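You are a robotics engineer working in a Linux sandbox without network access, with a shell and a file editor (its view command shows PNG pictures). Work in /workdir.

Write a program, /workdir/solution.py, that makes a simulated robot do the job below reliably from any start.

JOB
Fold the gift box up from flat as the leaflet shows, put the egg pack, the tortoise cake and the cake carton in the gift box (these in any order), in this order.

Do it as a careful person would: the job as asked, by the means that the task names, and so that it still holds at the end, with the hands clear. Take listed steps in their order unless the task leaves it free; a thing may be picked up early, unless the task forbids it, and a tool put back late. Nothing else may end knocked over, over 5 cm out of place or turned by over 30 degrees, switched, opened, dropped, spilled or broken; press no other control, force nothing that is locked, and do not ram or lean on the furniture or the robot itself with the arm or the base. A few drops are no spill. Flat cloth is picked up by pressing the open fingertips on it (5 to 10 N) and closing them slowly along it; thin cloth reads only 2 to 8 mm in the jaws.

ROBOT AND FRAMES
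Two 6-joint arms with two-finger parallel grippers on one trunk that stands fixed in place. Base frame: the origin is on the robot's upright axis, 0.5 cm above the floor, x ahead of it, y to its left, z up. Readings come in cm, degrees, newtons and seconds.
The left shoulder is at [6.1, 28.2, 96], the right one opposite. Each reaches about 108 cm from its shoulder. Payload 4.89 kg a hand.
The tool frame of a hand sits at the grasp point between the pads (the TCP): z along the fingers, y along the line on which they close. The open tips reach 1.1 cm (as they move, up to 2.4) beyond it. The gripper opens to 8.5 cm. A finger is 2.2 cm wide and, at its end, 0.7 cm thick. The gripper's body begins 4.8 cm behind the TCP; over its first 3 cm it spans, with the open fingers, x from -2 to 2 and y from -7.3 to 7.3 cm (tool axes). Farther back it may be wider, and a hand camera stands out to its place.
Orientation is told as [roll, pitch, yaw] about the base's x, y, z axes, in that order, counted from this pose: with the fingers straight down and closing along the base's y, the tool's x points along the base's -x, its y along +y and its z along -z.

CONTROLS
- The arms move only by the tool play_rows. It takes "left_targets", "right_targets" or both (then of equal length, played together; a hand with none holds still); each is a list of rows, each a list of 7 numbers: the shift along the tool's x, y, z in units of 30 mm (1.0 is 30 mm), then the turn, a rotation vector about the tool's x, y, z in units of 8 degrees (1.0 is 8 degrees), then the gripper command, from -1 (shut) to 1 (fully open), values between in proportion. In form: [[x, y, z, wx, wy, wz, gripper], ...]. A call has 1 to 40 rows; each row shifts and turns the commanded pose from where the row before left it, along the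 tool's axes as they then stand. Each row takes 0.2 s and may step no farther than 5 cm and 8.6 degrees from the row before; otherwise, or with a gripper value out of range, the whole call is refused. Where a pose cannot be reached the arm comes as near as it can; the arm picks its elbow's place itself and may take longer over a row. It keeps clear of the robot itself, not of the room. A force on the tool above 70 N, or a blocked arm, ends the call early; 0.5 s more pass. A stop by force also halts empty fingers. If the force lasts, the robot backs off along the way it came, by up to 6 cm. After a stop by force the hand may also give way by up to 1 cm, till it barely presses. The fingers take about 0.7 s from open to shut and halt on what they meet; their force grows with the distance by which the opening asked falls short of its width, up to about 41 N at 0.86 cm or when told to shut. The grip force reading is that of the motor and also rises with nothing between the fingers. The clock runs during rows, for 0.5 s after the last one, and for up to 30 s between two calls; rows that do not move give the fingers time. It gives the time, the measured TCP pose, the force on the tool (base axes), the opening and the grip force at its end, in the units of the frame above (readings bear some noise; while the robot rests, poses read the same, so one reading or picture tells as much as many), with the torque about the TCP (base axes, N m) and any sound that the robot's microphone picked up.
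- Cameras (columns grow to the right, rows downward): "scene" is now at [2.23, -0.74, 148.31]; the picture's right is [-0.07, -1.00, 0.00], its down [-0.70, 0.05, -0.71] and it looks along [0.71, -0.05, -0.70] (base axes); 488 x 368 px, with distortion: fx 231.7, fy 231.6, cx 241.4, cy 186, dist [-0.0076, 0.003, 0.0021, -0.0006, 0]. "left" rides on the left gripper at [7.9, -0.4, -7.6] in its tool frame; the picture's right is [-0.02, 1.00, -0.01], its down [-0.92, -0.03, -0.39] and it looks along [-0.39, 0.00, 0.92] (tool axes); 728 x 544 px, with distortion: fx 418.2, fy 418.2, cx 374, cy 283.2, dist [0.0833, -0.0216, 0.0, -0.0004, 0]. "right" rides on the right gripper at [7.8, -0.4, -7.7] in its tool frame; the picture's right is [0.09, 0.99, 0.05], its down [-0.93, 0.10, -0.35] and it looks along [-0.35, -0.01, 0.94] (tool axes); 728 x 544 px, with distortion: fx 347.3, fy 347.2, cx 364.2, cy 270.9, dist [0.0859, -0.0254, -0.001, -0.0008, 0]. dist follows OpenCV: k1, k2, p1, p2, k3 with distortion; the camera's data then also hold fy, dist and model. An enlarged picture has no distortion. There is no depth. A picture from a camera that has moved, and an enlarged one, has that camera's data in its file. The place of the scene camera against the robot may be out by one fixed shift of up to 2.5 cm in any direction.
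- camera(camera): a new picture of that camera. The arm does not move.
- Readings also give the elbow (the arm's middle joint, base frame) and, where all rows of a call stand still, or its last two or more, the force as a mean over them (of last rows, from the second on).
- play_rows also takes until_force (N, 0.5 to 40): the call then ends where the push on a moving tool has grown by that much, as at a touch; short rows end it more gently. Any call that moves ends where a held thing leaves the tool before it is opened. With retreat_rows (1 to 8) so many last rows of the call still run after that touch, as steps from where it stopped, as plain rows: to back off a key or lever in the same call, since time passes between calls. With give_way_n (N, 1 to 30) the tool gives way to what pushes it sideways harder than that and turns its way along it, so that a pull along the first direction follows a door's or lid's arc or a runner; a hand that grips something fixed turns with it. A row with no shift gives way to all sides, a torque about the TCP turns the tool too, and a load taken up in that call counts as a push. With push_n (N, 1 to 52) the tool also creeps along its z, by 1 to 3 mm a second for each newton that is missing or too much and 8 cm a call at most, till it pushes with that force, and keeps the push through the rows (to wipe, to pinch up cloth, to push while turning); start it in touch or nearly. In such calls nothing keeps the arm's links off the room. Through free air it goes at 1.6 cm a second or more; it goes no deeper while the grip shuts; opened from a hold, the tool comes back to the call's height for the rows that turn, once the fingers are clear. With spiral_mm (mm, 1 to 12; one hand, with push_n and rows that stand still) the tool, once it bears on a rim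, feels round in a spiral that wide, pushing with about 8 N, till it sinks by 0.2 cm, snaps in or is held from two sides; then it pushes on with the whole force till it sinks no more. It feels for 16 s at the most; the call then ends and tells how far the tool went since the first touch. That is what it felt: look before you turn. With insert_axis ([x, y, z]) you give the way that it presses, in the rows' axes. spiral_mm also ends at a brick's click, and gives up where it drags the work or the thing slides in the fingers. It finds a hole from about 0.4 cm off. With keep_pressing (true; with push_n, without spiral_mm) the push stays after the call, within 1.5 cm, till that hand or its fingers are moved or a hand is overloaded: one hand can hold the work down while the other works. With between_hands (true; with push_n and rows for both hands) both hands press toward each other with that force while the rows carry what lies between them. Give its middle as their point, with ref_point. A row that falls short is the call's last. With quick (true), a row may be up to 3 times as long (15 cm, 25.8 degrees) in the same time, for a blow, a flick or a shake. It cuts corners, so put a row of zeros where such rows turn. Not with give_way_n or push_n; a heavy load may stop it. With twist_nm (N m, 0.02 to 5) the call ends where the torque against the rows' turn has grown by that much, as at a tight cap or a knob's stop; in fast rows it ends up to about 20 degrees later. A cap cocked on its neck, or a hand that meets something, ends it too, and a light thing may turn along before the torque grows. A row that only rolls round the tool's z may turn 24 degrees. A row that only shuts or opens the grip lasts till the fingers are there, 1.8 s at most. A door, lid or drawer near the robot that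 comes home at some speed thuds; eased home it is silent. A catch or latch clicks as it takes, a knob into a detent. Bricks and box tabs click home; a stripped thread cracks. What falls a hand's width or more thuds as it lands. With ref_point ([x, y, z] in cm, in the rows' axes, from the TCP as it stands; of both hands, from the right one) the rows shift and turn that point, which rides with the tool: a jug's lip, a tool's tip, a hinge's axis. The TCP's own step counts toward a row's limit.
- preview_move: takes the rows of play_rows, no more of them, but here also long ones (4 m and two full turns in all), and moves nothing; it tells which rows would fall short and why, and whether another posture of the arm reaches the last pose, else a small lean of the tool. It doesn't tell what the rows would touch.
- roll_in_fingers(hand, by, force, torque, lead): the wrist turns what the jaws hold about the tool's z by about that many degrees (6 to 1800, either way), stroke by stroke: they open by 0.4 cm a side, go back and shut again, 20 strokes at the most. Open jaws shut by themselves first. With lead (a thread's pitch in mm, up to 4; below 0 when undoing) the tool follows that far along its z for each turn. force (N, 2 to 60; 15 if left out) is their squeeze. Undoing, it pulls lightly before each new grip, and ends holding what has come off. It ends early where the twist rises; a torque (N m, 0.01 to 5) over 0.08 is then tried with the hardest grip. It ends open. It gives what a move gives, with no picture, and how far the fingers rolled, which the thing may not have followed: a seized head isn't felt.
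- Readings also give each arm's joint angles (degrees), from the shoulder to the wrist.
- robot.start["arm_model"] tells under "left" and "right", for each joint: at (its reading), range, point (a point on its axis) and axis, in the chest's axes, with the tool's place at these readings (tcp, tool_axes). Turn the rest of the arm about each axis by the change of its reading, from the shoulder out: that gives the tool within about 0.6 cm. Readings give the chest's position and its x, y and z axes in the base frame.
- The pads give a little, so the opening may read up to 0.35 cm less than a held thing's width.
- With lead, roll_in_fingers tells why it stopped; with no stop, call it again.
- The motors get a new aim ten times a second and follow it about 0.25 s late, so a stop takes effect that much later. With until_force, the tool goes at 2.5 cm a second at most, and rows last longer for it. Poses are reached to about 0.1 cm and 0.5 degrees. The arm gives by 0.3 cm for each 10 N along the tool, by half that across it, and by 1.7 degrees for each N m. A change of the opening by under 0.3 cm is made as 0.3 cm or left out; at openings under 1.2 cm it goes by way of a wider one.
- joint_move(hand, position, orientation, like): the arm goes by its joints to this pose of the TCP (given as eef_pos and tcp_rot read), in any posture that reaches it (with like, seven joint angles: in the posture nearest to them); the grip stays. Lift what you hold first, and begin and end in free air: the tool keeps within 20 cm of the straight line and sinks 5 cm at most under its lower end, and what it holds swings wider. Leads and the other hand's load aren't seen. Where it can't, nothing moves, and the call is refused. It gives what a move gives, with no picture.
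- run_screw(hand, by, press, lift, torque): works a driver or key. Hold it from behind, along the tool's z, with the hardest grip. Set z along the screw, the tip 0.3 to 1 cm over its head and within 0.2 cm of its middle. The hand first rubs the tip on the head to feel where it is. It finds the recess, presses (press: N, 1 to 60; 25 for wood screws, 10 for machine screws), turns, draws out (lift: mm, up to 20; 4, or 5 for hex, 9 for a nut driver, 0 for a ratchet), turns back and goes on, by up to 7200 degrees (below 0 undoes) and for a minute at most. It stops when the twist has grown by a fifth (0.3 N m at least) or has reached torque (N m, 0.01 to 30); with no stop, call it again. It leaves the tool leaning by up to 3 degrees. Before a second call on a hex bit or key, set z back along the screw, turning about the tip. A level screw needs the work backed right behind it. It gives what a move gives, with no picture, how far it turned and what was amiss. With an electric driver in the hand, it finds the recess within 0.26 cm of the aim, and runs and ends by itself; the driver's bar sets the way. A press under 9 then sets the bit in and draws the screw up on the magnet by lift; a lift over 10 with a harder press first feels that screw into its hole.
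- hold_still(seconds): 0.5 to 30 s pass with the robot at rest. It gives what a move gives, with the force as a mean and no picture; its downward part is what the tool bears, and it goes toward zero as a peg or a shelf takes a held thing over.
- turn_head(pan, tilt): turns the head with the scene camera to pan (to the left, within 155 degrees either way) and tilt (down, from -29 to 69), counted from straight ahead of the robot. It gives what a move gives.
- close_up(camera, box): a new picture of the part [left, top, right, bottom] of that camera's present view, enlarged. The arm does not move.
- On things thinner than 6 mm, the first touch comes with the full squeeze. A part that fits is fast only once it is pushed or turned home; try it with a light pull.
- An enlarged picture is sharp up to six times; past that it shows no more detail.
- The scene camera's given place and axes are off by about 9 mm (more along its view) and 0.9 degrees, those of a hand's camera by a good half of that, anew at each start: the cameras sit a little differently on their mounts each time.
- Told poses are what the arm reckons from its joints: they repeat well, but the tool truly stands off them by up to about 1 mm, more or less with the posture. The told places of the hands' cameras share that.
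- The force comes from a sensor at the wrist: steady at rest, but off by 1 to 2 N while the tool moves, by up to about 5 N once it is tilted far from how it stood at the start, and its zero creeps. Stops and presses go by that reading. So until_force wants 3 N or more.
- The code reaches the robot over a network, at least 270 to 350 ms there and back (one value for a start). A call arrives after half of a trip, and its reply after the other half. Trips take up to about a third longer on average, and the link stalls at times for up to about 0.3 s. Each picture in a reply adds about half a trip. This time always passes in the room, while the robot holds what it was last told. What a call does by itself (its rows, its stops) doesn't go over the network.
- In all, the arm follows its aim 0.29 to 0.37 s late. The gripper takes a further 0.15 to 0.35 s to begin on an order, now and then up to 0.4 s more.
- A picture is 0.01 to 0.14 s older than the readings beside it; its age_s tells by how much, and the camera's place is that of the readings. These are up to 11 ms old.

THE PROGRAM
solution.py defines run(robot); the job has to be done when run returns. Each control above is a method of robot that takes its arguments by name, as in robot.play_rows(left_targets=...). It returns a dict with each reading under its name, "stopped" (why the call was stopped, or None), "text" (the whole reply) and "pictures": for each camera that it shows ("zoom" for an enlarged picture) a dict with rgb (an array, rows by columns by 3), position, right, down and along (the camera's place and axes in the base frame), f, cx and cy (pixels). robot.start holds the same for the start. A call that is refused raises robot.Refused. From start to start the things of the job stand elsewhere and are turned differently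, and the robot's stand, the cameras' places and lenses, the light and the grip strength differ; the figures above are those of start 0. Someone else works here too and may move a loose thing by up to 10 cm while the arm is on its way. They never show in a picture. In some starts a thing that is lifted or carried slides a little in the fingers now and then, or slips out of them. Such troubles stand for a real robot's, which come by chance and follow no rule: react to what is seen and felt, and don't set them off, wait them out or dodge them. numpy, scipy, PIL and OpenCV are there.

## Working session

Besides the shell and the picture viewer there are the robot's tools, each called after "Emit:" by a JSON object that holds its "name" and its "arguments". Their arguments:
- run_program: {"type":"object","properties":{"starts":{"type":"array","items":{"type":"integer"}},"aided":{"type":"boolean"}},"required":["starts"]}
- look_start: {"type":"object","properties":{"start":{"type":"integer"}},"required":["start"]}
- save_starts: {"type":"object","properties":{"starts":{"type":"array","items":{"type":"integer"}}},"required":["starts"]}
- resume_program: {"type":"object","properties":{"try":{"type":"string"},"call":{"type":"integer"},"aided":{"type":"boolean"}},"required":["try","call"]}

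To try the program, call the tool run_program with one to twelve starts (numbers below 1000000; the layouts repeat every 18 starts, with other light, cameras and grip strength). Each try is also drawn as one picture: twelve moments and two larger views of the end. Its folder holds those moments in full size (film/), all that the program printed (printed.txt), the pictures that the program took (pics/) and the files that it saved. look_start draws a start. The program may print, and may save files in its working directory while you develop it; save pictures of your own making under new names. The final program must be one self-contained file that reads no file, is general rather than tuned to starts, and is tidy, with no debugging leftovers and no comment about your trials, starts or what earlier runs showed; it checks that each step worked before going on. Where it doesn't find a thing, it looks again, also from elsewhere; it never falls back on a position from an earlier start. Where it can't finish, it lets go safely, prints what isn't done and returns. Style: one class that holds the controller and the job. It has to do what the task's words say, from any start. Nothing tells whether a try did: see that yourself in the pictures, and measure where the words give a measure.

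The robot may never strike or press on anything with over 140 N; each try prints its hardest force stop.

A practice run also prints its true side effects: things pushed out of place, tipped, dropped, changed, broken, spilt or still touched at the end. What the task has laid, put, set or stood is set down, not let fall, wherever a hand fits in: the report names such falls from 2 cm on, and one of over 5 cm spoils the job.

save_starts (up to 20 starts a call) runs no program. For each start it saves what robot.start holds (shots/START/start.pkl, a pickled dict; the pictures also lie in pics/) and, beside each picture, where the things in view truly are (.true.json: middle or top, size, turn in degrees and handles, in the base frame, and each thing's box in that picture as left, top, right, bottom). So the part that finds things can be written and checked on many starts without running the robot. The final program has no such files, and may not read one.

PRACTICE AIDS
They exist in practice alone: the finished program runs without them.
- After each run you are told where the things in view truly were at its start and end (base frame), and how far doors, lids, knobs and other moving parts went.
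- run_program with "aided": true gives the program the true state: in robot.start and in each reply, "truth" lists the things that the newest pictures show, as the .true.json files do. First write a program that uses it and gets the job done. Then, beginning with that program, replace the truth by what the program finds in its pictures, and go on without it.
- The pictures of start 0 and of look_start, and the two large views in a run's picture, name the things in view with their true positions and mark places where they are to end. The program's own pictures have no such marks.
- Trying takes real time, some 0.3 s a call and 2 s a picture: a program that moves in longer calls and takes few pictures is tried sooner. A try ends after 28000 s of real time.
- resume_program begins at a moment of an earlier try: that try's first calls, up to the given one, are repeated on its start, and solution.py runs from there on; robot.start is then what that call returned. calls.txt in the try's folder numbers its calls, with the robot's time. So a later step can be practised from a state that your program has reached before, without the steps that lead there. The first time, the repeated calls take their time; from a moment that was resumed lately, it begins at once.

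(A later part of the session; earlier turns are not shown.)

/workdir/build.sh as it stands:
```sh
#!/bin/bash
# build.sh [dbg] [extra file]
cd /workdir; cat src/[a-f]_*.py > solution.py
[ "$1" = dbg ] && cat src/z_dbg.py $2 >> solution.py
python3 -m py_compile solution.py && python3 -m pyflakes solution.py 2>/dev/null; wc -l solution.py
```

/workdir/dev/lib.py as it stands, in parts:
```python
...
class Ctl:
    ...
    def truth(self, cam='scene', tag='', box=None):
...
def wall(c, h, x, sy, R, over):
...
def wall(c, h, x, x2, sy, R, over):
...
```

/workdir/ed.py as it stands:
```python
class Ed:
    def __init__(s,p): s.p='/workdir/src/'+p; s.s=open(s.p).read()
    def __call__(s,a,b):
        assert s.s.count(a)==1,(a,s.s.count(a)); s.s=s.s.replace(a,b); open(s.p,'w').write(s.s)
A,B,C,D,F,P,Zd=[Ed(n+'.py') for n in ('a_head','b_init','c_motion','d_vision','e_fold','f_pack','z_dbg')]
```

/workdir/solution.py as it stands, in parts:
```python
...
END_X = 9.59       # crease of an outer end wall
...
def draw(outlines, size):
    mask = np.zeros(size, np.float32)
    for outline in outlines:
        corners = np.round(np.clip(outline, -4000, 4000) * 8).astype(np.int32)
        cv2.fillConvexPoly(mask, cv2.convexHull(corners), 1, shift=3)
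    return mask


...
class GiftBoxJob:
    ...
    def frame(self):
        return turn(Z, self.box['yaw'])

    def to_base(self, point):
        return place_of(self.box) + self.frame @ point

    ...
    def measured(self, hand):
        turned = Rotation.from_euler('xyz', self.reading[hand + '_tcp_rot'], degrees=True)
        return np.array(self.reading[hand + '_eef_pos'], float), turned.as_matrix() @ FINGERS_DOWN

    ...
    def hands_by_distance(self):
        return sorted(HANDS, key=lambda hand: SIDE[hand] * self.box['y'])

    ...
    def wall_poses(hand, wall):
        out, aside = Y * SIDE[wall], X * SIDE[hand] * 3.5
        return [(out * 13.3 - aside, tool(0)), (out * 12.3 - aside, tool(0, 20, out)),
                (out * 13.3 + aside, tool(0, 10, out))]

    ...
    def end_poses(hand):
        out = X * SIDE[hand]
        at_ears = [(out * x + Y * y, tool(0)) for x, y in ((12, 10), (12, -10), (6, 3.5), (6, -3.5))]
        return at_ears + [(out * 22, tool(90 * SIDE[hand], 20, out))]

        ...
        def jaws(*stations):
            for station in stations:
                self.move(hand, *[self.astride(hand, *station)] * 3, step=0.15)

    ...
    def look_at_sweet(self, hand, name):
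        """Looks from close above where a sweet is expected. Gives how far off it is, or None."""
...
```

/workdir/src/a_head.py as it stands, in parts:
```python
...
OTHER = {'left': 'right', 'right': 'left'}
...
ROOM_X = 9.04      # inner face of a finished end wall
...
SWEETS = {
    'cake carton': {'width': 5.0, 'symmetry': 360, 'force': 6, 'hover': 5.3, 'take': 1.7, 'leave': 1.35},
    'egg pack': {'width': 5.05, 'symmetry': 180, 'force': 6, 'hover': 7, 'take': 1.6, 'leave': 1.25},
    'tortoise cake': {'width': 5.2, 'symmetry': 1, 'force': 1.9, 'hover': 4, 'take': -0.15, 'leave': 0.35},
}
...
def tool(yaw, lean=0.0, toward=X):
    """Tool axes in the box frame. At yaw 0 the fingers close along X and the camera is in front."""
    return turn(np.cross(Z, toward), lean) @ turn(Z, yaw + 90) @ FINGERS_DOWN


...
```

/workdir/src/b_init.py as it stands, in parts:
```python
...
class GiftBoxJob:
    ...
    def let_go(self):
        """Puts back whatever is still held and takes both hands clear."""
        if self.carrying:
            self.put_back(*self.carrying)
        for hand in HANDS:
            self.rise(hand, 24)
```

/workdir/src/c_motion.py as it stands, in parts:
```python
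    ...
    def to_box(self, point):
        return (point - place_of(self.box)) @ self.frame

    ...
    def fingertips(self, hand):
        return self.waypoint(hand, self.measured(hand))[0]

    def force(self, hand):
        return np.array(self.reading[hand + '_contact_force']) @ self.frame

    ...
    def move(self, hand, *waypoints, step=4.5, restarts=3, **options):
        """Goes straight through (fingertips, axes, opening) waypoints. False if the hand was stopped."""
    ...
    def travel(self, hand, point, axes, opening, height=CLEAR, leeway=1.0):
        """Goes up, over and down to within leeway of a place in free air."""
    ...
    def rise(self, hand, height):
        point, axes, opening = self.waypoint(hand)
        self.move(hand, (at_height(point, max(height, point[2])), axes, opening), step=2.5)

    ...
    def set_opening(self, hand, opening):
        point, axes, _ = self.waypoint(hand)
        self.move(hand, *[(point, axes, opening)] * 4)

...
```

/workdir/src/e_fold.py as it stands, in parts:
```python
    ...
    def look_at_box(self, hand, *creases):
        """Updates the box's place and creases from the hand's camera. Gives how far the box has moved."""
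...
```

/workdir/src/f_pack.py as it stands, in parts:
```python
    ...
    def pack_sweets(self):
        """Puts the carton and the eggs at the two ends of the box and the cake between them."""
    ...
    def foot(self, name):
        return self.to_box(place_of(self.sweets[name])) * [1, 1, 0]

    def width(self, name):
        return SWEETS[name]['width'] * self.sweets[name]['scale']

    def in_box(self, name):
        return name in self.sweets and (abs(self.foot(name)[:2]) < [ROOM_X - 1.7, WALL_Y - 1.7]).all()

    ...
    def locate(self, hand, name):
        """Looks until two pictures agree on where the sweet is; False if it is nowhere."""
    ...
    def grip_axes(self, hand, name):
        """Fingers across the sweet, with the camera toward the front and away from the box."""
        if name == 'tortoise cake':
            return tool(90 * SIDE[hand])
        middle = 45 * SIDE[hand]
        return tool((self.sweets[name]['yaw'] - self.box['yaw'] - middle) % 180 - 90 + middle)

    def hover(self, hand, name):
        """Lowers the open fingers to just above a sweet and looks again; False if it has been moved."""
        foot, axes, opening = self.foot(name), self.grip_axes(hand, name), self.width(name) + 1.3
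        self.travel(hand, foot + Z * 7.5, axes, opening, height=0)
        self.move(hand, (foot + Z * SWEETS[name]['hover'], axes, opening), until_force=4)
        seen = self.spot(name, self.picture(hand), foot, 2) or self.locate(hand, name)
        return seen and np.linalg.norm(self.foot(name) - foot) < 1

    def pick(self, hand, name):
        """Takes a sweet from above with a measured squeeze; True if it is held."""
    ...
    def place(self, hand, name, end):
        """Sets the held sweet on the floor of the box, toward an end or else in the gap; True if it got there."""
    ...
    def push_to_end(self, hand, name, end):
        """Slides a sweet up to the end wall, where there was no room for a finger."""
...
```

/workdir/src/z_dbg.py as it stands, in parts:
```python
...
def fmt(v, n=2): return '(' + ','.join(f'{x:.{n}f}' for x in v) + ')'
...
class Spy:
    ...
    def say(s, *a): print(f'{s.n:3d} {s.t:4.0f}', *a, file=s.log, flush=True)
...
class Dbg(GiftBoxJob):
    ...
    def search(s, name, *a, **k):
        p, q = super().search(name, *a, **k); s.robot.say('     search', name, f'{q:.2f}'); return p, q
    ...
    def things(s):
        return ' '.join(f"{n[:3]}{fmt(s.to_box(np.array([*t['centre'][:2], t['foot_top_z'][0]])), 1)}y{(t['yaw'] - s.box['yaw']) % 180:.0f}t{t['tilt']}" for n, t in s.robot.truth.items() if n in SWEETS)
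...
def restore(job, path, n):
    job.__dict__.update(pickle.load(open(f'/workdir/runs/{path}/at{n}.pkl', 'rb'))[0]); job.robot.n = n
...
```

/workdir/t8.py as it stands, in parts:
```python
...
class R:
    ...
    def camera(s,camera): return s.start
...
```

```bash
cd /workdir && cp -r src src_046 && python3 - <<'E'
from ed import *
B("""        self.gap = [-ROOM_X, ROOM_X]
""","")
P('''        for name, end in (('cake carton', -near), ('egg pack', near), ('tortoise cake', None)):
            if self.pack(hand, name, end):
                self.to_do.remove(name)
                x = self.foot(name)[0]
                self.gap[int(x > 0)] = x - np.sign(x) * self.width(name) / 2

    def pack(self, hand, name, end):
        """Takes one sweet to the box, as often as it takes to see it there."""
        placed = False
        for _ in range(10):
            if not self.locate(hand, name):
                return False
            if placed and self.in_box(name):
                break
            placed = self.hover(hand, name) and self.pick(hand, name) and self.place(hand, name, end)
            if placed and end is not None:
                self.push_to_end(hand, name, end)
        return self.in_box(name)
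''','''        self.pack(hand, 'cake carton', -near * ROOM_X)
        self.pack(hand, 'egg pack', near * ROOM_X)
        self.pack(hand, 'tortoise cake', self.make_room(hand))

    def pack(self, hand, name, goal):
        """Takes one sweet to its place in the box, as often as it takes to see it there."""
        placed = False
        for _ in range(10):
            if not self.locate(hand, name):
                return
            if placed and self.in_box(name):
                self.to_do.remove(name)
                return
            placed = self.hover(hand, name) and self.pick(hand, name) and self.place(hand, name, goal)
            if placed and name != 'tortoise cake':
                self.push_to_end(hand, name, np.sign(goal))
''')
P('''    def place(self, hand, name, end):
        """Sets the held sweet on the floor of the box, toward an end or else in the gap; True if it got there."""
        if end is None:
            spot, axes = X * np.mean(self.gap), self.grip_axes(hand, name)
        else:
            spot, axes = end * (ROOM_X - 2.8 - self.width(name) / 2), tool(0)
''','''    def place(self, hand, name, goal):
        """Sets the held sweet down as near to the goal as leaves room for a finger; True if it got there."""
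        farthest = ROOM_X - 2.8 - self.width(name) / 2
        spot = np.clip(goal, -farthest, farthest)
        axes = self.grip_axes(hand, name) if name == 'tortoise cake' else tool(0)
''')
P('''        self.rise(hand, 9)


def run''','''        self.rise(hand, 9)

    def make_room(self, hand):
        """Gives the middle of the gap between the packed sweets, after spreading the fingers in a narrow one."""
        packed = [name for name in SWEETS if name not in self.to_do]
        for _ in range(3):
            self.look_at_box(OTHER[hand])
            sides = [-ROOM_X, ROOM_X]
            for name in packed:
                self.locate(hand, name)
                x = self.foot(name)[0]
                sides[int(x > 0)] = x - np.sign(x) * self.width(name) / 2
            middle, room = X * np.mean(sides), 2 * ROOM_X - sum(map(self.width, packed))
            if np.ptp(sides) > min(room - 0.7, 7):
                break
            self.travel(hand, middle + Z * 7, tool(0), 0, height=9)
            self.move(hand, (middle + Z, tool(0), 0), until_force=5)
            if self.fingertips(hand)[2] < 2.4:
                self.set_opening(hand, room - 0.3 - 2 * FINGER_DEPTH)
                self.set_opening(hand, 2)
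            self.rise(hand, 9)
        return middle


def run''')
A("""CLEAR = 12 ""","""FINGER_DEPTH = 1.2  # its thickness where it meets the side of a sweet
CLEAR = 12 """)
Zd("push_to_end wait","push_to_end make_room wait")
E
cat > dev/r23.py <<'E'
def run(robot):
    j = Dbg(Spy(robot)); restore(j, '046_start1', 256)
    f = j.set_opening
    def so(h, o): f(h, o); j.robot.say(j.things(), fmt(j.to_box(np.array(j.robot.truth['gift box']['centre']))), fmt(j.force(h), 0))
    j.set_opening = so
    g = j.make_room('left') if not j.__dict__.update(save=lambda *a: 0) else 0
    j.set_opening = f
    j.pack('left', 'tortoise cake', g); j.let_go(); print(j.to_do)
E
./build.sh dbg dev/r23.py
```

```text
1108 solution.py
```

Emit:
{"name": "resume_program", "arguments": {"try": "046_start1", "call": 256, "aided": true}}

```text
start 1: the program ran to its end; ended at 700 s after 47 calls; force stops 0; side effects: none; picture: runs/047_start1/film.png
truly, at the start (base frame, cm): gift box middle [84.1, -18.1, 73.8], turned -79.0 degrees; egg pack middle [86.4, 17.6, 76.7], turned -54.0 degrees; gift box inside top [84.5, -18.0, 73.9], turned -79.0 degrees; tortoise cake middle [77.4, 15.8, 75.4], turned -105.0 degrees; cake carton middle [70.2, 11.1, 76.0], turned 94.0 degrees; gift box right front ear middle [77.8, -31.7, 73.8], turned to 0.0 degrees (shut 90.0, open 0.0); gift box front wall middle [75.3, -19.8, 73.8], turned to 0.0 degrees (shut 90.0, open 0.0); gift box right outer wall middle [86.5, -30.0, 73.8], turned to 0.0 degrees (shut 90.0, open 0.0); gift box right wall top middle [87.0, -32.8, 73.8], turned to 0.0 degrees (shut 90.0, open 0.0); gift box right inner wall middle [87.6, -35.5, 73.8], turned to 0.0 degrees (shut 90.0, open 0.0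); gift box left front ear middle [73.0, -7.9, 73.8], turned to 0.0 degrees (shut 90.0, open 0.0); gift box left outer wall middle [81.7, -6.1, 73.8], turned to 0.0 degrees (shut 90.0, open 0.0); gift box right back ear middle [95.1, -28.2, 73.8], turned to 0.0 degrees (shut 90.0, open 0.0); gift box back wall middle [92.9, -16.3, 73.8], turned to 0.0 degrees (shut 90.0, open 0.0); gift box left wall top middle [81.1, -3.3, 73.8], turned to 0.0 degrees (shut 90.0, open 0.0)
truly, at the end (base frame, cm): gift box middle [69.7, -14.6, 73.8], turned -77.0 degrees; egg pack middle [69.2, -8.2, 76.4], turned 13.0 degrees; gift box inside top [70.1, -14.5, 73.9], turned -77.0 degrees; tortoise cake middle [69.7, -14.4, 75.2], turned -106.0 degrees; cake carton middle [71.1, -20.8, 75.8], turned -167.0 degrees; gift box left wall top middle [67.6, -5.4, 79.0], turned to 88.8 degrees (shut 90.0, open 0.0); gift box right wall top middle [71.8, -23.7, 79.0], turned to 88.9 degrees (shut 90.0, open 0.0); gift box back wall middle [75.9, -13.2, 76.4], turned to 89.3 degrees (shut 90.0, open 0.0); gift box front wall middle [63.5, -16.0, 76.4], turned to 90.1 degrees (shut 90.0, open 0.0); gift box left inner wall middle [67.7, -5.7, 76.4], turned to 90.5 degrees (shut 90.0, open 0.0); gift box right inner wall middle [71.7, -23.5, 76.4], turned to 91.6 degrees (shut 90.0, open 0.0); gift box left outer wall middle [67.6, -5.2, 76.4], turned to 89.5 degrees (shut 90.0, open 0.0); gift box right outer wall middle [71.8, -23.9, 76.4], turned to 89.5 degrees (shut 90.0, open 0.0); gift box left back ear middle [71.1, -4.7, 76.2], turned to 89.6 degrees (shut 90.0, open 0.0); gift box left front ear middle [64.2, -6.2, 76.2], turned to 89.6 degrees (shut 90.0, open 0.0); gift box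 right back ear middle [75.3, -22.9, 76.2], turned to 89.6 degrees (shut 90.0, open 0.0)
truly, parts that move: gift box right front ear turns from 90 (shut) to 0 (open) degrees: 0 at the start, -27.7 to 144.3 on the way, 89.6 at the end; gift box front wall turns from 90 (shut) to 0 (open) degrees: 0 at the start, 0 to 149.9 on the way, 90.1 at the end; gift box right outer wall turns from 90 (shut) to 0 (open) degrees: 0 at the start, 0 to 91.3 on the way, 89.5 at the end; gift box right wall top turns from 90 (shut) to 0 (open) degrees: 0 at the start, 0 to 103.4 on the way, 88.9 at the end; gift box right inner wall turns from 90 (shut) to 0 (open) degrees: 0 at the start, 0 to 107.8 on the way, 91.6 at the end; gift box left front ear turns from 90 (shut) to 0 (open) degrees: 0 at the start, -27.7 to 144.9 on the way, 89.6 at the end; gift box left outer wall turns from 90 (shut) to 0 (open) degrees: 0 at the start, 0 to 90.5 on the way, 89.5 at the end; gift box right back ear turns from 90 (shut) to 0 (open) degrees: 0 at the start, -34.6 to 143.9 on the way, 89.6 at the end
[]
```

```bash
cd /workdir && sed -E 's/(BW|FW|[LR][BF]E)=[89][0-9] ?//g' runs/047_start1/log.txt | cut -c1-175
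```

```text
258  616      fit gift box right err=(0.03,0.04,-0.03) yaw+0.4 q=0.95 
260  618      search cake carton 0.96
260  618      search cake carton 0.97
260  618 locate@258 left cake carton -> True | egg(-6.1,0.7,0.1)y87t0 tor(-28.5,13.9,0.4)y153t0 cak(5.0,-0.1,0.2)y90t0
262  622      search egg pack 1.30
262  622      fit egg pack left err=(-0.03,-0.28,0.32) yaw-0.1 q=0.86 scale=1.02
262  622 locate@260 left egg pack -> True | egg(-6.1,0.7,0.1)y87t0 tor(-28.5,13.9,0.4)y153t0 cak(5.0,-0.1,0.2)y90t0
265  630      grip (0.0, 31.3) ask 4.91 4.88 0.1 tips (-0.57,0.02,1.05)
265  630 egg(-6.8,0.6,0.1)y91t0 tor(-28.5,13.9,0.4)y153t0 cak(5.9,-0.1,0.2)y91t0 (-0.47,-0.15,0.13) (-0,-0,1)
266  632      grip (4.88, 0.1) ask 2.00 2.0 0.0 tips (-0.58,-0.00,1.07)
266  632 egg(-6.8,0.7,0.1)y91t0 tor(-28.5,13.9,0.4)y153t0 cak(5.9,-0.1,0.1)y91t0 (-0.47,-0.15,0.13) (-0,-0,0)
269  636      fit gift box right err=(0.03,0.05,-0.03) yaw-0.2 q=0.87 
271  638      search cake carton 0.93
271  638      search cake carton 0.94
271  638 locate@269 left cake carton -> True | egg(-6.4,0.9,0.1)y90t0 tor(-28.0,14.2,0.4)y152t0 cak(6.3,-0.1,0.1)y90t0
273  642      search egg pack 1.29
273  642      fit egg pack left err=(-0.01,-0.37,0.32) yaw-0.4 q=0.87 scale=1.02
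273  642 locate@271 left egg pack -> True | egg(-6.4,0.9,0.1)y90t0 tor(-28.0,14.2,0.4)y152t0 cak(6.3,-0.1,0.1)y90t0
273  642 make_room@256 left -> [-0.08831284 -0.         -0.        ] | egg(-6.4,0.9,0.1)y90t0 tor(-28.0,14.2,0.4)y152t0 cak(6.3,-0.1,0.1)y90t0
275  646      search tortoise cake 1.66
275  646      fit tortoise cake left err=(0.18,-0.08,0.02) yaw-74.1 q=0.88 scale=1.02
275  646 locate@273 left tortoise cake -> True | egg(-6.4,0.9,0.1)y90t0 tor(-28.0,14.2,0.4)y152t0 cak(6.3,-0.1,0.1)y90t0
278  652      search tortoise cake 1.56
278  652      fit tortoise cake left err=(0.23,-0.06,0.02) yaw-74.7 q=0.88 scale=1.02
278  652 hover@275 left tortoise cake -> True | egg(-6.4,0.9,0.1)y90t0 tor(-28.0,14.2,0.4)y152t0 cak(6.3,-0.1,0.1)y90t0
283  661      grip (6.64, 0.0) ask 5.72 5.72 0.0 tips (-27.77,14.16,0.57)
284  664 !! STOP stopped in row 4 (left hand): the held thing left the tool; the commanded pose is now the measured one
285  665      grip (5.72, 0.0) ask 4.87 4.91 0.7 tips (-27.75,14.13,0.59)
286  666      grip (4.91, 0.7) ask 5.72 5.8 0.0 tips (-27.75,14.14,0.61)
287  668      grip (5.8, 0.0) ask 4.77 4.84 1.8 tips (-27.77,14.15,0.61)
288  670      grip (4.84, 1.8) ask 5.72 5.72 0.0 tips (-27.76,14.15,0.64)
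289  673 !! STOP stopped in row 4 (left hand): the held thing left the tool; the commanded pose is now the measured one
290  674      grip (5.72, 0.0) ask 4.67 4.76 2.4 tips (-27.76,14.14,0.67)
290  674 pick@278 left tortoise cake -> True | egg(-6.4,0.9,0.1)y90t0 tor(-28.0,14.2,0.4)y152t0 cak(6.3,-0.1,0.1)y90t0
293  680      fit gift box right err=(0.01,0.05,-0.03) yaw-0.2 q=0.91 
297  688      fit gift box right err=(0.03,0.07,-0.03) yaw-0.3 q=0.59 
297  688      search gift box 0.80
297  688      fit gift box right err=(0.03,0.06,-0.03) yaw-0.2 q=0.58 
298  691      grip (4.76, 1.9) ask 6.22 6.2 0.0 tips (-0.08,-0.06,0.31)
299  693 place@290 left tortoise cake -> True | egg(-6.4,0.9,0.1)y90t0 tor(-0.2,-0.0,0.1)y151t0 cak(6.3,-0.1,0.1)y90t0
301  695      search tortoise cake 1.44
301  695      fit tortoise cake left err=(0.05,0.03,0.32) yaw-73.3 q=0.75 scale=1.00
301  695 locate@299 left tortoise cake -> True | egg(-6.4,0.9,0.1)y90t0 tor(-0.2,-0.0,0.1)y151t0 cak(6.3,-0.1,0.1)y90t0
```

```bash
cd /workdir && python3 - <<'E'
from ed import *
A("FINGER_DEPTH = 1.2  # its","FINGER_DEPTH = 1.25  # its")
P("min(room - 0.7, 7)","min(room - 0.9, 6.9)")
P("room - 0.3 - 2 * FINGER_DEPTH","room - 0.6 - 2 * FINGER_DEPTH")
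import glob,re
for d in sorted(glob.glob('runs/046_*')):
    buf=[];out=[]
    for l in open(d+'/log.txt'):
        m=re.search(r'fit gift box.*err=\((.*?),(.*?),.*q=([\d.]+)',l)
        if m: buf.append(f"{m[3]}/{max(abs(float(m[1])),abs(float(m[2]))):.1f}")
        m=re.search(r'fit (egg|tor).*q=([\d.]+)',l)
        if m: buf.append(m[2])
        m=re.search(r'search cake carton ([\d.]+)',l)
        if m: buf.append(m[1])
        if '@' in l:
            if 'place@' in l: out.append('P '+' '.join(buf))
            if 'hover@' in l: out.append('H '+' '.join(buf))
            buf=[]
    print(d[9:],' | '.join(out))
E
```

```text
start1 H 0.90 0.95 | P 0.95/0.0 0.80/0.0 | H 0.92 | P 0.93/0.1 0.87/0.1 | H 0.90 | P 0.91/0.1 0.63/0.0
start13 H 0.94 0.96 | P 0.84/0.1 0.81/0.1 | H 0.89 | P 0.84/0.1 0.87/0.2 | H 0.94 | P 0.87/0.1 0.56/0.2 0.57/0.2
start18 H 0.92 0.96 | P 0.98/0.1 0.77/0.1 | H 0.93 | P 0.98/0.1 0.89/0.1 | H 0.88 | P 0.98/0.1 0.56/0.1 0.57/0.1
start20 H 0.93 0.95 | P 0.99/0.1 0.88/0.1 | H 0.88 | P 0.99/0.1 0.92/0.1 | H 0.94 | P 0.99/0.1 0.63/0.1
start21 H 0.88 0.96 | P 0.93/0.1 0.83/0.1 | H 0.88 | P 0.92/0.0 0.84/0.1 | H 0.77 | P 0.99/0.1 0.65/0.1
start22 H 0.87 0.97 | P 0.98/0.1 0.77/0.0 | H 0.94 | P 0.98/0.1 0.86/0.1 | H 0.96 | P 0.98/0.1 0.54/0.1 0.53/0.1
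start25 H 0.90 0.96 | P 0.92/0.1 0.87/0.1 | H 0.88 | P 0.94/0.1 0.90/0.1 | H 0.88 | P 0.94/0.1 0.56/0.2 0.40/1.8
start27 H 0.95 0.96 | P 0.94/0.1 0.80/0.1 | H 0.91 | P 0.97/0.1 0.86/0.2 | H 0.95 | P 0.96/0.1 0.62/0.2
start32 H 0.91 0.96 | P 0.98/0.1 0.80/0.1 | H 0.92 | P 0.98/0.1 0.85/0.1 | H 0.98 | P 1.00/0.1 0.62/0.2
start33 H 0.94 0.95 | P 0.81/0.1 0.81/0.1 | H 0.88 | P 0.81/0.1 0.87/0.1 | H 0.93 | P 0.84/0.1 0.61/0.0
```

```bash
cd /workdir && python3 - <<'E'
from ed import *
F('''    def look_at_box(self, hand, *creases):
        """Updates the box's place and creases from the hand's camera. Gives how far the box has moved."""
''','''    def look_at_box(self, hand, *creases, visible=1.0):
        """Updates the box's place and creases from the hand's camera. Gives how far the box has moved.

        visible is the share of the box's outline that the other hand leaves in view.
        """
''')
F("""            if support < 0.6:
                guess, _ = self.search('gift box', self.box, view, 14""","""            if support < 0.6 * visible:
                guess, _ = self.search('gift box', self.box, view, 14""")
F("if support > 0.45:","if support > 0.45 * visible:")
P("self.look_at_box(OTHER[hand]) < 1.2 and down","self.look_at_box(OTHER[hand], visible=0.75) < 1.2 and down")
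A("""OPEN = 8.5
FINGER = 1.1       # half the width of a finger
FINGER_DEPTH = 1.25  # its thickness where it meets the side of a sweet
CLEAR = 12         # height at which the fingertips pass over everything
CARRY = 7.3        # height at which a sweet passes over the walls and the other sweets
WRIST_TO_TIPS, WRIST_ASIDE, WRIST_LINK = 26.6, 13.3, 10.0
ARM_SPAN = (17, 80.5)                  # usable distance from shoulder to wrist
""","""OPEN = 8.5             # widest opening of the jaws
FINGER = 1.1           # half the width of a finger
FINGER_DEPTH = 1.25    # its thickness where it meets the side of a sweet
CLEAR = 12             # height at which the fingertips pass over everything
CARRY = 7.3            # height at which a sweet passes over the walls and the other sweets
ARM_SPAN = (17, 80.5)  # usable distance from shoulder to wrist
WRIST_TO_TIPS, WRIST_ASIDE, WRIST_LINK = 26.6, 13.3, 10.0
""")
# docstrings for helpers whose names do not say it all
B("def draw(outlines, size):\n",'def draw(outlines, size):\n    """A mask with the convex hull of each outline filled in."""\n')
F("    def hands_by_distance(self):\n",'    def hands_by_distance(self):\n        """Both hands, the one on whose side the box lies first."""\n')
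F("    def wall_poses(hand, wall):\n",'    def wall_poses(hand, wall):\n        """The poses that are hardest to reach in folding a long wall."""\n')
F("    def end_poses(hand):\n",'    def end_poses(hand):\n        """The poses that are hardest to reach in folding an end."""\n')
P("    def foot(self, name):\n",'    def foot(self, name):\n        """The point of the table under a sweet, in the box frame."""\n')
C('''        """Goes straight through (fingertips, axes, opening) waypoints. False if the hand was stopped."""
''','''        """Goes straight through (fingertips, axes, opening) waypoints. False if the hand was stopped.

        It goes on after a stop that only concerns the hand holding the box down, or card sliding out of the jaws.
        """
''')
E
./build.sh; awk 'length>120{print FILENAME":"FNR": "length}' solution.py; python3 - <<'E'
import re,ast
s=open('/workdir/solution.py').read()
names=[n.name for n in ast.walk(ast.parse(s)) if isinstance(n,ast.FunctionDef)]+re.findall(r'\b[A-Z][A-Z_]+\b',s)
print([n for n in set(names) if len(re.findall(r'\b'+n+r'\b',s))<2])
E
grep -nE "open\(|pickle|truth|print\(" solution.py; sed -n '/packing$/,$p' solution.py
```

```text
1041 solution.py
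['INTER_LINEAR', 'BORDER_REPLICATE', 'BUTTER', 'FONT_HERSHEY_SIMPLEX', 'MORPH_BLACKHAT', '__init__']
221:            print(f'Stopped: {trouble}')
224:            print('Not done:', 'folding the gift box' if name == 'gift box' else f'putting the {name} in the box')
    # ------------------------------------------------------------------ packing

    def pack_sweets(self):
        """Puts the carton and the eggs at the two ends of the box and the cake between them."""
        hand = next((hand for hand in HANDS if self.look_around(hand, 'cake carton') or self.sweets), None)
        if hand is None:
            raise RuntimeError('the sweets were not found')
        near = X * SIDE[hand]
        far_end = [(-near * 4 + Z, tool(0)), (-near * 4 + Z * 9, tool(0))]
        if self.spare_reach(hand, far_end) < 0:
            way = max(range(9), key=lambda way: min(self.spare_reach(hand, far_end, near * way), 2))
            self.slide_box(near * way)
        self.pack(hand, 'cake carton', -near * ROOM_X)
        self.pack(hand, 'egg pack', near * ROOM_X)
        self.pack(hand, 'tortoise cake', self.make_room(hand))

    def pack(self, hand, name, goal):
        """Takes one sweet to its place in the box, as often as it takes to see it there."""
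        placed = False
        for _ in range(10):
            if not self.locate(hand, name):
                return
            if placed and self.in_box(name):
                self.to_do.remove(name)
                return
            placed = self.hover(hand, name) and self.pick(hand, name) and self.place(hand, name, goal)
            if placed and name != 'tortoise cake':
                self.push_to_end(hand, name, np.sign(goal))

    def foot(self, name):
        return self.to_box(place_of(self.sweets[name])) * [1, 1, 0]

    def width(self, name):
        return SWEETS[name]['width'] * self.sweets[name]['scale']

    def in_box(self, name):
        return name in self.sweets and (abs(self.foot(name)[:2]) < [ROOM_X - 1.7, WALL_Y - 1.7]).all()

    def spot(self, name, view, around, span):
        """Looks for a sweet in a picture and notes its pose. Only a narrow search goes into the box."""
        avoid = [(self.to_base(X * x), 8) for x in (-5, 0, 5) if span > ROOM_X]
        if name == 'tortoise cake' and 'egg pack' in self.sweets:
            avoid.append((place_of(self.sweets['egg pack']), 4))
        pose = dict(zip('xyz', self.to_base(around + Z * TRAY_FLOOR)), yaw=0, scale=1)
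        turns = range(0, SWEETS[name]['symmetry'], 6)
        pose, score = self.search(name, pose, view, span, turns=turns, scales=(0.93, 1, 1.07), avoid=avoid)
        if name == 'cake carton':
            pose, score = self.search(name, pose, view, 1, turns=range(-5, 6), scales=np.arange(0.86, 1.15, 0.02))
            found = score > 0.82
        else:
            pose, support = self.fit(name, pose, [view], {**PLANAR, 'scale': 0.1}, (0.8, 0.8, 0.45, 0.25))
            found = score > (1 if span > ROOM_X else 0.5) and support > 0.7 and 0.85 < pose['scale'] < 1.15
        if not found or any(np.linalg.norm((place_of(pose) - place)[:2]) < radius for place, radius in avoid):
            return False
        self.sweets[name] = pose
        return True

    def look_around(self, hand, name):
        """Searches the table on the hand's side of the box, then the box, until the sweet is in view."""
        places = [(self.to_box(self.home) + [SIDE[hand] * x, y, 0], 20)
                  for x, y in ((34, 1), (34, 12), (34, -12), (20, 0), (34, 22), (48, 2))]
        if name in self.sweets:
            places.insert(0, (self.foot(name), 20))
        self.go_to_see(OTHER[hand], *self.lookout(OTHER[hand]))
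        for place, span in places + [(0 * X, 8)]:
            self.go_to_see(hand, place + Z * 20, tool(0))
            view = self.picture(hand)
            if name in [other for other in self.to_do if self.spot(other, view, place, span)]:
                return True
        return False

    def look_at_sweet(self, hand, name):
        """Looks from close above where a sweet is expected. Gives how far off it is, or None."""
        expected = self.foot(name)
        for height, axes in ((10, self.grip_axes(hand, name)), (17, tool(0))):
            self.go_to_see(hand, expected + Z * height, axes)
            if self.spot(name, self.picture(hand), expected, 4):
                return np.linalg.norm(self.foot(name) - expected)
        return None

    def locate(self, hand, name):
        """Looks until two pictures agree on where the sweet is; False if it is nowhere."""
        for _ in range(4):
            off = self.look_at_sweet(hand, name) if name in self.sweets else None
            if off is None and not self.look_around(hand, name):
                return False
            if off is not None and off < 1:
                break
        return True

    def grip_axes(self, hand, name):
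        """Fingers across the sweet, with the camera toward the front and away from the box."""
        if name == 'tortoise cake':
            return tool(90 * SIDE[hand])
        middle = 45 * SIDE[hand]
        return tool((self.sweets[name]['yaw'] - self.box['yaw'] - middle) % 180 - 90 + middle)

    def hover(self, hand, name):
        """Lowers the open fingers to just above a sweet and looks again; False if it has been moved."""
        foot, axes, opening = self.foot(name), self.grip_axes(hand, name), self.width(name) + 1.3
        self.travel(hand, foot + Z * 7.5, axes, opening, height=0)
        self.move(hand, (foot + Z * SWEETS[name]['hover'], axes, opening), until_force=4)
        seen = self.spot(name, self.picture(hand), foot, 2) or self.locate(hand, name)
        return seen and np.linalg.norm(self.foot(name) - foot) < 1

    def pick(self, hand, name):
        """Takes a sweet from above with a measured squeeze; True if it is held."""
        sweet = SWEETS[name]
        foot, axes, width = self.foot(name), self.grip_axes(hand, name), self.width(name)
        self.travel(hand, foot + Z * self.fingertips(hand)[2], axes, width + 1.3, height=0)
        free = self.move(hand, (foot + Z * (sweet['take'] + 1.2), axes, width + 1.3), until_force=4)
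        if not free or self.touch(hand, foot + Z * sweet['take']):
            self.rise(hand, self.fingertips(hand)[2] + 0.2)
        if self.fingertips(hand)[2] < max(sweet['take'], 0.3) + 1:
            for squeeze in np.arange(0.45, 1.3, 0.1):
                self.set_opening(hand, width + 0.4)
                self.set_opening(hand, width - squeeze)
                if self.reading[hand + '_grasp_force'] > sweet['force']:
                    self.carrying = hand, name
                    return True
        self.release(hand, name)
        return False

    def carry(self, hand, name, point, axes):
        """Takes the held sweet high over the point."""
        here, old_axes, opening = self.waypoint(hand)
        height = CARRY + SWEETS[name]['leave']
        return self.move_held(hand, name, (at_height(here, height), old_axes, opening),
                              (at_height(point, height), axes, opening), step=2)

    def move_held(self, hand, name, *waypoints, **options):
        """Moves with a sweet. False, and the place noted, if it has slipped out."""
        if self.carrying and not self.move(hand, *waypoints, **options):
            slack = self.reading[hand + '_grasp_force'] < SWEETS[name]['force'] / 2
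            if slack and 'left the tool' in self.reading['stopped']:
                self.carrying = None
                self.sweets[name].update(zip('xy', self.measured(hand)[0]))
        return bool(self.carrying)

    def set_down(self, hand, name, point, axes):
        """Lowers the held sweet until the fingertips are at the point; False if it is lost or blocked."""
        if not (self.carry(hand, name, point, axes)
                and self.move_held(hand, name, (point, axes, self.opening[hand]), until_force=4)):
            return False
        miss = self.fingertips(hand) - point
        return np.linalg.norm(miss[:2]) < 0.8 and miss[2] < 1.6

    def release(self, hand, name):
        self.set_opening(hand, self.width(name) + 0.9)
        self.carrying = None
        self.rise(hand, 9)

    def put_back(self, hand, name):
        self.set_down(hand, name, self.foot(name) + Z * SWEETS[name]['take'], self.grip_axes(hand, name))
        self.release(hand, name)

    def place(self, hand, name, goal):
        """Sets the held sweet down as near to the goal as leaves room for a finger; True if it got there."""
        farthest = ROOM_X - 2.8 - self.width(name) / 2
        spot = np.clip(goal, -farthest, farthest)
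        axes = self.grip_axes(hand, name) if name == 'tortoise cake' else tool(0)
        self.carry(hand, name, spot if self.in_box(name) else X * SIDE[hand] * 16, axes)
        self.look_at_box(OTHER[hand])
        for _ in range(2):
            down = self.set_down(hand, name, spot + Z * SWEETS[name]['leave'], axes)
            if self.carrying and self.look_at_box(OTHER[hand], visible=0.75) < 1.2 and down:
                self.release(hand, name)
                self.sweets[name].update(zip('xy', self.to_base(spot)), yaw=self.box['yaw'] + 90)
                return True
        self.put_back(hand, name)
        return False

    def push_to_end(self, hand, name, end):
        """Slides a sweet up to the end wall, where there was no room for a finger."""
        axes, foot, half = tool(90 * SIDE[hand]), self.foot(name), self.width(name) / 2
        behind, way = foot - end * (half + FINGER) + Z * 0.6, end * (ROOM_X - 0.15 - half - foot @ end)
        self.travel(hand, behind - end * 0.7 + Z * 6.5, axes, 2, height=9)
        if self.move(hand, (behind - end * 0.7, axes, 2), until_force=5):
            self.move(hand, (behind + way, axes, 2), step=0.4, until_force=8)
            self.move(hand, (self.waypoint(hand)[0] - end * 0.8, axes, 2))
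            self.sweets[name].update(zip('xy', self.to_base(foot + way)))
        self.rise(hand, 9)

    def make_room(self, hand):
        """Gives the middle of the gap between the packed sweets, after spreading the fingers in a narrow one."""
        packed = [name for name in SWEETS if name not in self.to_do]
        for _ in range(3):
            self.look_at_box(OTHER[hand])
            sides = [-ROOM_X, ROOM_X]
            for name in packed:
                self.locate(hand, name)
                x = self.foot(name)[0]
                sides[int(x > 0)] = x - np.sign(x) * self.width(name) / 2
            middle, room = X * np.mean(sides), 2 * ROOM_X - sum(map(self.width, packed))
            if np.ptp(sides) > min(room - 0.9, 6.9):
                break
            self.travel(hand, middle + Z * 7, tool(0), 0, height=9)
            self.move(hand, (middle + Z, tool(0), 0), until_force=5)
            if self.fingertips(hand)[2] < 2.4:
                self.set_opening(hand, room - 0.6 - 2 * FINGER_DEPTH)
                self.set_opening(hand, 2)
            self.rise(hand, 9)
        return middle


def run(robot):
    GiftBoxJob(robot).run()Traceback (most recent call last):
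  File "<stdin>", line 31, in <module>
  File "/workdir/ed.py", line 4, in __call__
    assert s.s.count(a)==1,(a,s.s.count(a)); s.s=s.s.replace(a,b); open(s.p,'w').write(s.s)
           ^^^^^^^^^^^^^^^
AssertionError: ('def draw(outlines, size):\n', 0)
```

```bash
cd /workdir && grep -n "def draw" src/*.py; python3 - <<'E'
from ed import *
A("def draw(outlines, size):\n",'def draw(outlines, size):\n    """A mask with the convex hull of each outline filled in."""\n')
F("    def hands_by_distance(self):\n",'    def hands_by_distance(self):\n        """Both hands, the one on whose side the box lies first."""\n')
F("    def wall_poses(hand, wall):\n",'    def wall_poses(hand, wall):\n        """The poses that are hardest to reach in folding a long wall."""\n')
F("    def end_poses(hand):\n",'    def end_poses(hand):\n        """The poses that are hardest to reach in folding an end."""\n')
P("    def foot(self, name):\n",'    def foot(self, name):\n        """The point of the table under a sweet, in the box frame."""\n')
C('''        """Goes straight through (fingertips, axes, opening) waypoints. False if the hand was stopped."""
''','''        """Goes straight through (fingertips, axes, opening) waypoints. False if the hand was stopped.

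        It goes on after a stop that only concerns the hand holding the box down, or card sliding out of the jaws.
        """
''')
P('''    def width(self, name):
''','''    def expect(self, name, foot):
        self.sweets[name].update(zip('xy', self.to_base(foot)))

    @property
    def packed(self):
        return [name for name in SWEETS if name not in self.to_do]

    def width(self, name):
''')
P("""                self.sweets[name].update(zip('xy', self.measured(hand)[0]))
""","""                self.expect(name, self.fingertips(hand))
""")
P("""                self.sweets[name].update(zip('xy', self.to_base(spot)), yaw=self.box['yaw'] + 90)
""","""                self.expect(name, spot)
                self.sweets[name]['yaw'] = self.box['yaw'] + 90
""")
P("self.sweets[name].update(zip('xy', self.to_base(foot + way)))","self.expect(name, foot + way)")
P("""        packed = [name for name in SWEETS if name not in self.to_do]
        for _ in range(3):""","""        for _ in range(3):""")
P("""            for name in packed:
                self.locate(hand, name)
""","""            for name in self.packed:
                self.look_at_sweet(hand, name)
""")
P("sum(map(self.width, packed))","sum(map(self.width, self.packed))")
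F("""        ends = {x: self.to_base(X * x) for x in (-END_X, END_X)}
""","""        ends = {x: self.to_base(X * x) for x in (-END_X, END_X)}
        contents = {name: self.foot(name) for name in self.packed}
""")
F("""                if settled:
""","""                if settled:
                    for name, foot in contents.items():
                        self.expect(name, foot)
""")
E
./build.sh; awk 'length>120{print FILENAME":"FNR": "length}' solution.py; python3 -m pyflakes solution.py; tail -c 60 solution.py | od -c | tail -3; cp solution.py final_v1.py
```

```text
src/a_head.py:131:def draw(outlines, size):
1059 solution.py
0000040                   G   i   f   t   B   o   x   J   o   b   (   r
0000060   o   b   o   t   )   .   r   u   n   (   )  \n
0000074
python3.13: No module named pyflakes
```

```bash
cd /workdir && cat > dev/r24.py <<'E'
def run(robot):
    j = Dbg(Spy(robot)); restore(j, '046_start1', 192)
    j.pack_sweets(); j.let_go(); print(j.to_do)
E
./build.sh dbg dev/r24.py
```

```text
1124 solution.py
```

Emit:
{"name": "resume_program", "arguments": {"try": "046_start1", "call": 192, "aided": true}}

```text
start 1: the program ran to its end; ended at 694 s after 109 calls; force stops 0; side effects: none; picture: runs/048_start1/film.png
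truly, at the start (base frame, cm): gift box middle [84.1, -18.1, 73.8], turned -79.0 degrees; egg pack middle [86.4, 17.6, 76.7], turned -54.0 degrees; gift box inside top [84.5, -18.0, 73.9], turned -79.0 degrees; tortoise cake middle [77.4, 15.8, 75.4], turned -105.0 degrees; cake carton middle [70.2, 11.1, 76.0], turned 94.0 degrees; gift box right front ear middle [77.8, -31.7, 73.8], turned to 0.0 degrees (shut 90.0, open 0.0); gift box front wall middle [75.3, -19.8, 73.8], turned to 0.0 degrees (shut 90.0, open 0.0); gift box right outer wall middle [86.5, -30.0, 73.8], turned to 0.0 degrees (shut 90.0, open 0.0); gift box right wall top middle [87.0, -32.8, 73.8], turned to 0.0 degrees (shut 90.0, open 0.0); gift box right inner wall middle [87.6, -35.5, 73.8], turned to 0.0 degrees (shut 90.0, open 0.0); gift box left front ear middle [73.0, -7.9, 73.8], turned to 0.0 degrees (shut 90.0, open 0.0); gift box left outer wall middle [81.7, -6.1, 73.8], turned to 0.0 degrees (shut 90.0, open 0.0); gift box right back ear middle [95.1, -28.2, 73.8], turned to 0.0 degrees (shut 90.0, open 0.0); gift box back wall middle [92.9, -16.3, 73.8], turned to 0.0 degrees (shut 90.0, open 0.0); gift box left wall top middle [81.1, -3.3, 73.8], turned to 0.0 degrees (shut 90.0, open 0.0)
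truly, at the end (base frame, cm): gift box middle [69.9, -14.6, 73.8], turned -78.0 degrees; egg pack middle [69.0, -8.3, 76.4], turned 12.0 degrees; gift box inside top [70.3, -14.5, 73.9], turned -78.0 degrees; tortoise cake middle [69.9, -14.3, 75.2], turned -106.0 degrees; cake carton middle [71.1, -20.7, 75.8], turned -168.0 degrees; gift box left wall top middle [67.9, -5.4, 79.0], turned to 88.8 degrees (shut 90.0, open 0.0); gift box right wall top middle [71.9, -23.7, 79.0], turned to 88.6 degrees (shut 90.0, open 0.0); gift box back wall middle [76.1, -13.2, 76.4], turned to 89.4 degrees (shut 90.0, open 0.0); gift box front wall middle [63.7, -15.9, 76.4], turned to 90.2 degrees (shut 90.0, open 0.0); gift box left inner wall middle [67.9, -5.7, 76.4], turned to 90.4 degrees (shut 90.0, open 0.0); gift box right inner wall middle [71.8, -23.5, 76.4], turned to 90.6 degrees (shut 90.0, open 0.0); gift box left outer wall middle [67.8, -5.2, 76.4], turned to 89.5 degrees (shut 90.0, open 0.0); gift box right outer wall middle [71.9, -24.0, 76.4], turned to 89.5 degrees (shut 90.0, open 0.0); gift box left back ear middle [71.4, -4.7, 76.2], turned to 89.6 degrees (shut 90.0, open 0.0); gift box right back ear middle [75.4, -23.0, 76.2], turned to 89.6 degrees (shut 90.0, open 0.0); gift box left front ear middle [64.4, -6.2, 76.2], turned to 89.6 degrees (shut 90.0, open 0.0)
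truly, parts that move: gift box right front ear turns from 90 (shut) to 0 (open) degrees: 0 at the start, -27.7 to 144.3 on the way, 89.6 at the end; gift box front wall turns from 90 (shut) to 0 (open) degrees: 0 at the start, 0 to 149.9 on the way, 90.2 at the end; gift box right outer wall turns from 90 (shut) to 0 (open) degrees: 0 at the start, 0 to 91.3 on the way, 89.5 at the end; gift box right wall top turns from 90 (shut) to 0 (open) degrees: 0 at the start, 0 to 103.4 on the way, 88.6 at the end; gift box right inner wall turns from 90 (shut) to 0 (open) degrees: 0 at the start, 0 to 107.8 on the way, 90.6 at the end; gift box left front ear turns from 90 (shut) to 0 (open) degrees: 0 at the start, -27.7 to 144.9 on the way, 89.6 at the end; gift box left outer wall turns from 90 (shut) to 0 (open) degrees: 0 at the start, 0 to 90.5 on the way, 89.5 at the end; gift box right back ear turns from 90 (shut) to 0 (open) degrees: 0 at the start, -34.6 to 143.9 on the way, 89.6 at the end
[]
```

```bash
cd /workdir && ./build.sh && cmp solution.py final_v1.py && grep -cE "pickle|truth|Dbg" solution.py
```

```text
1059 solution.py
0
```

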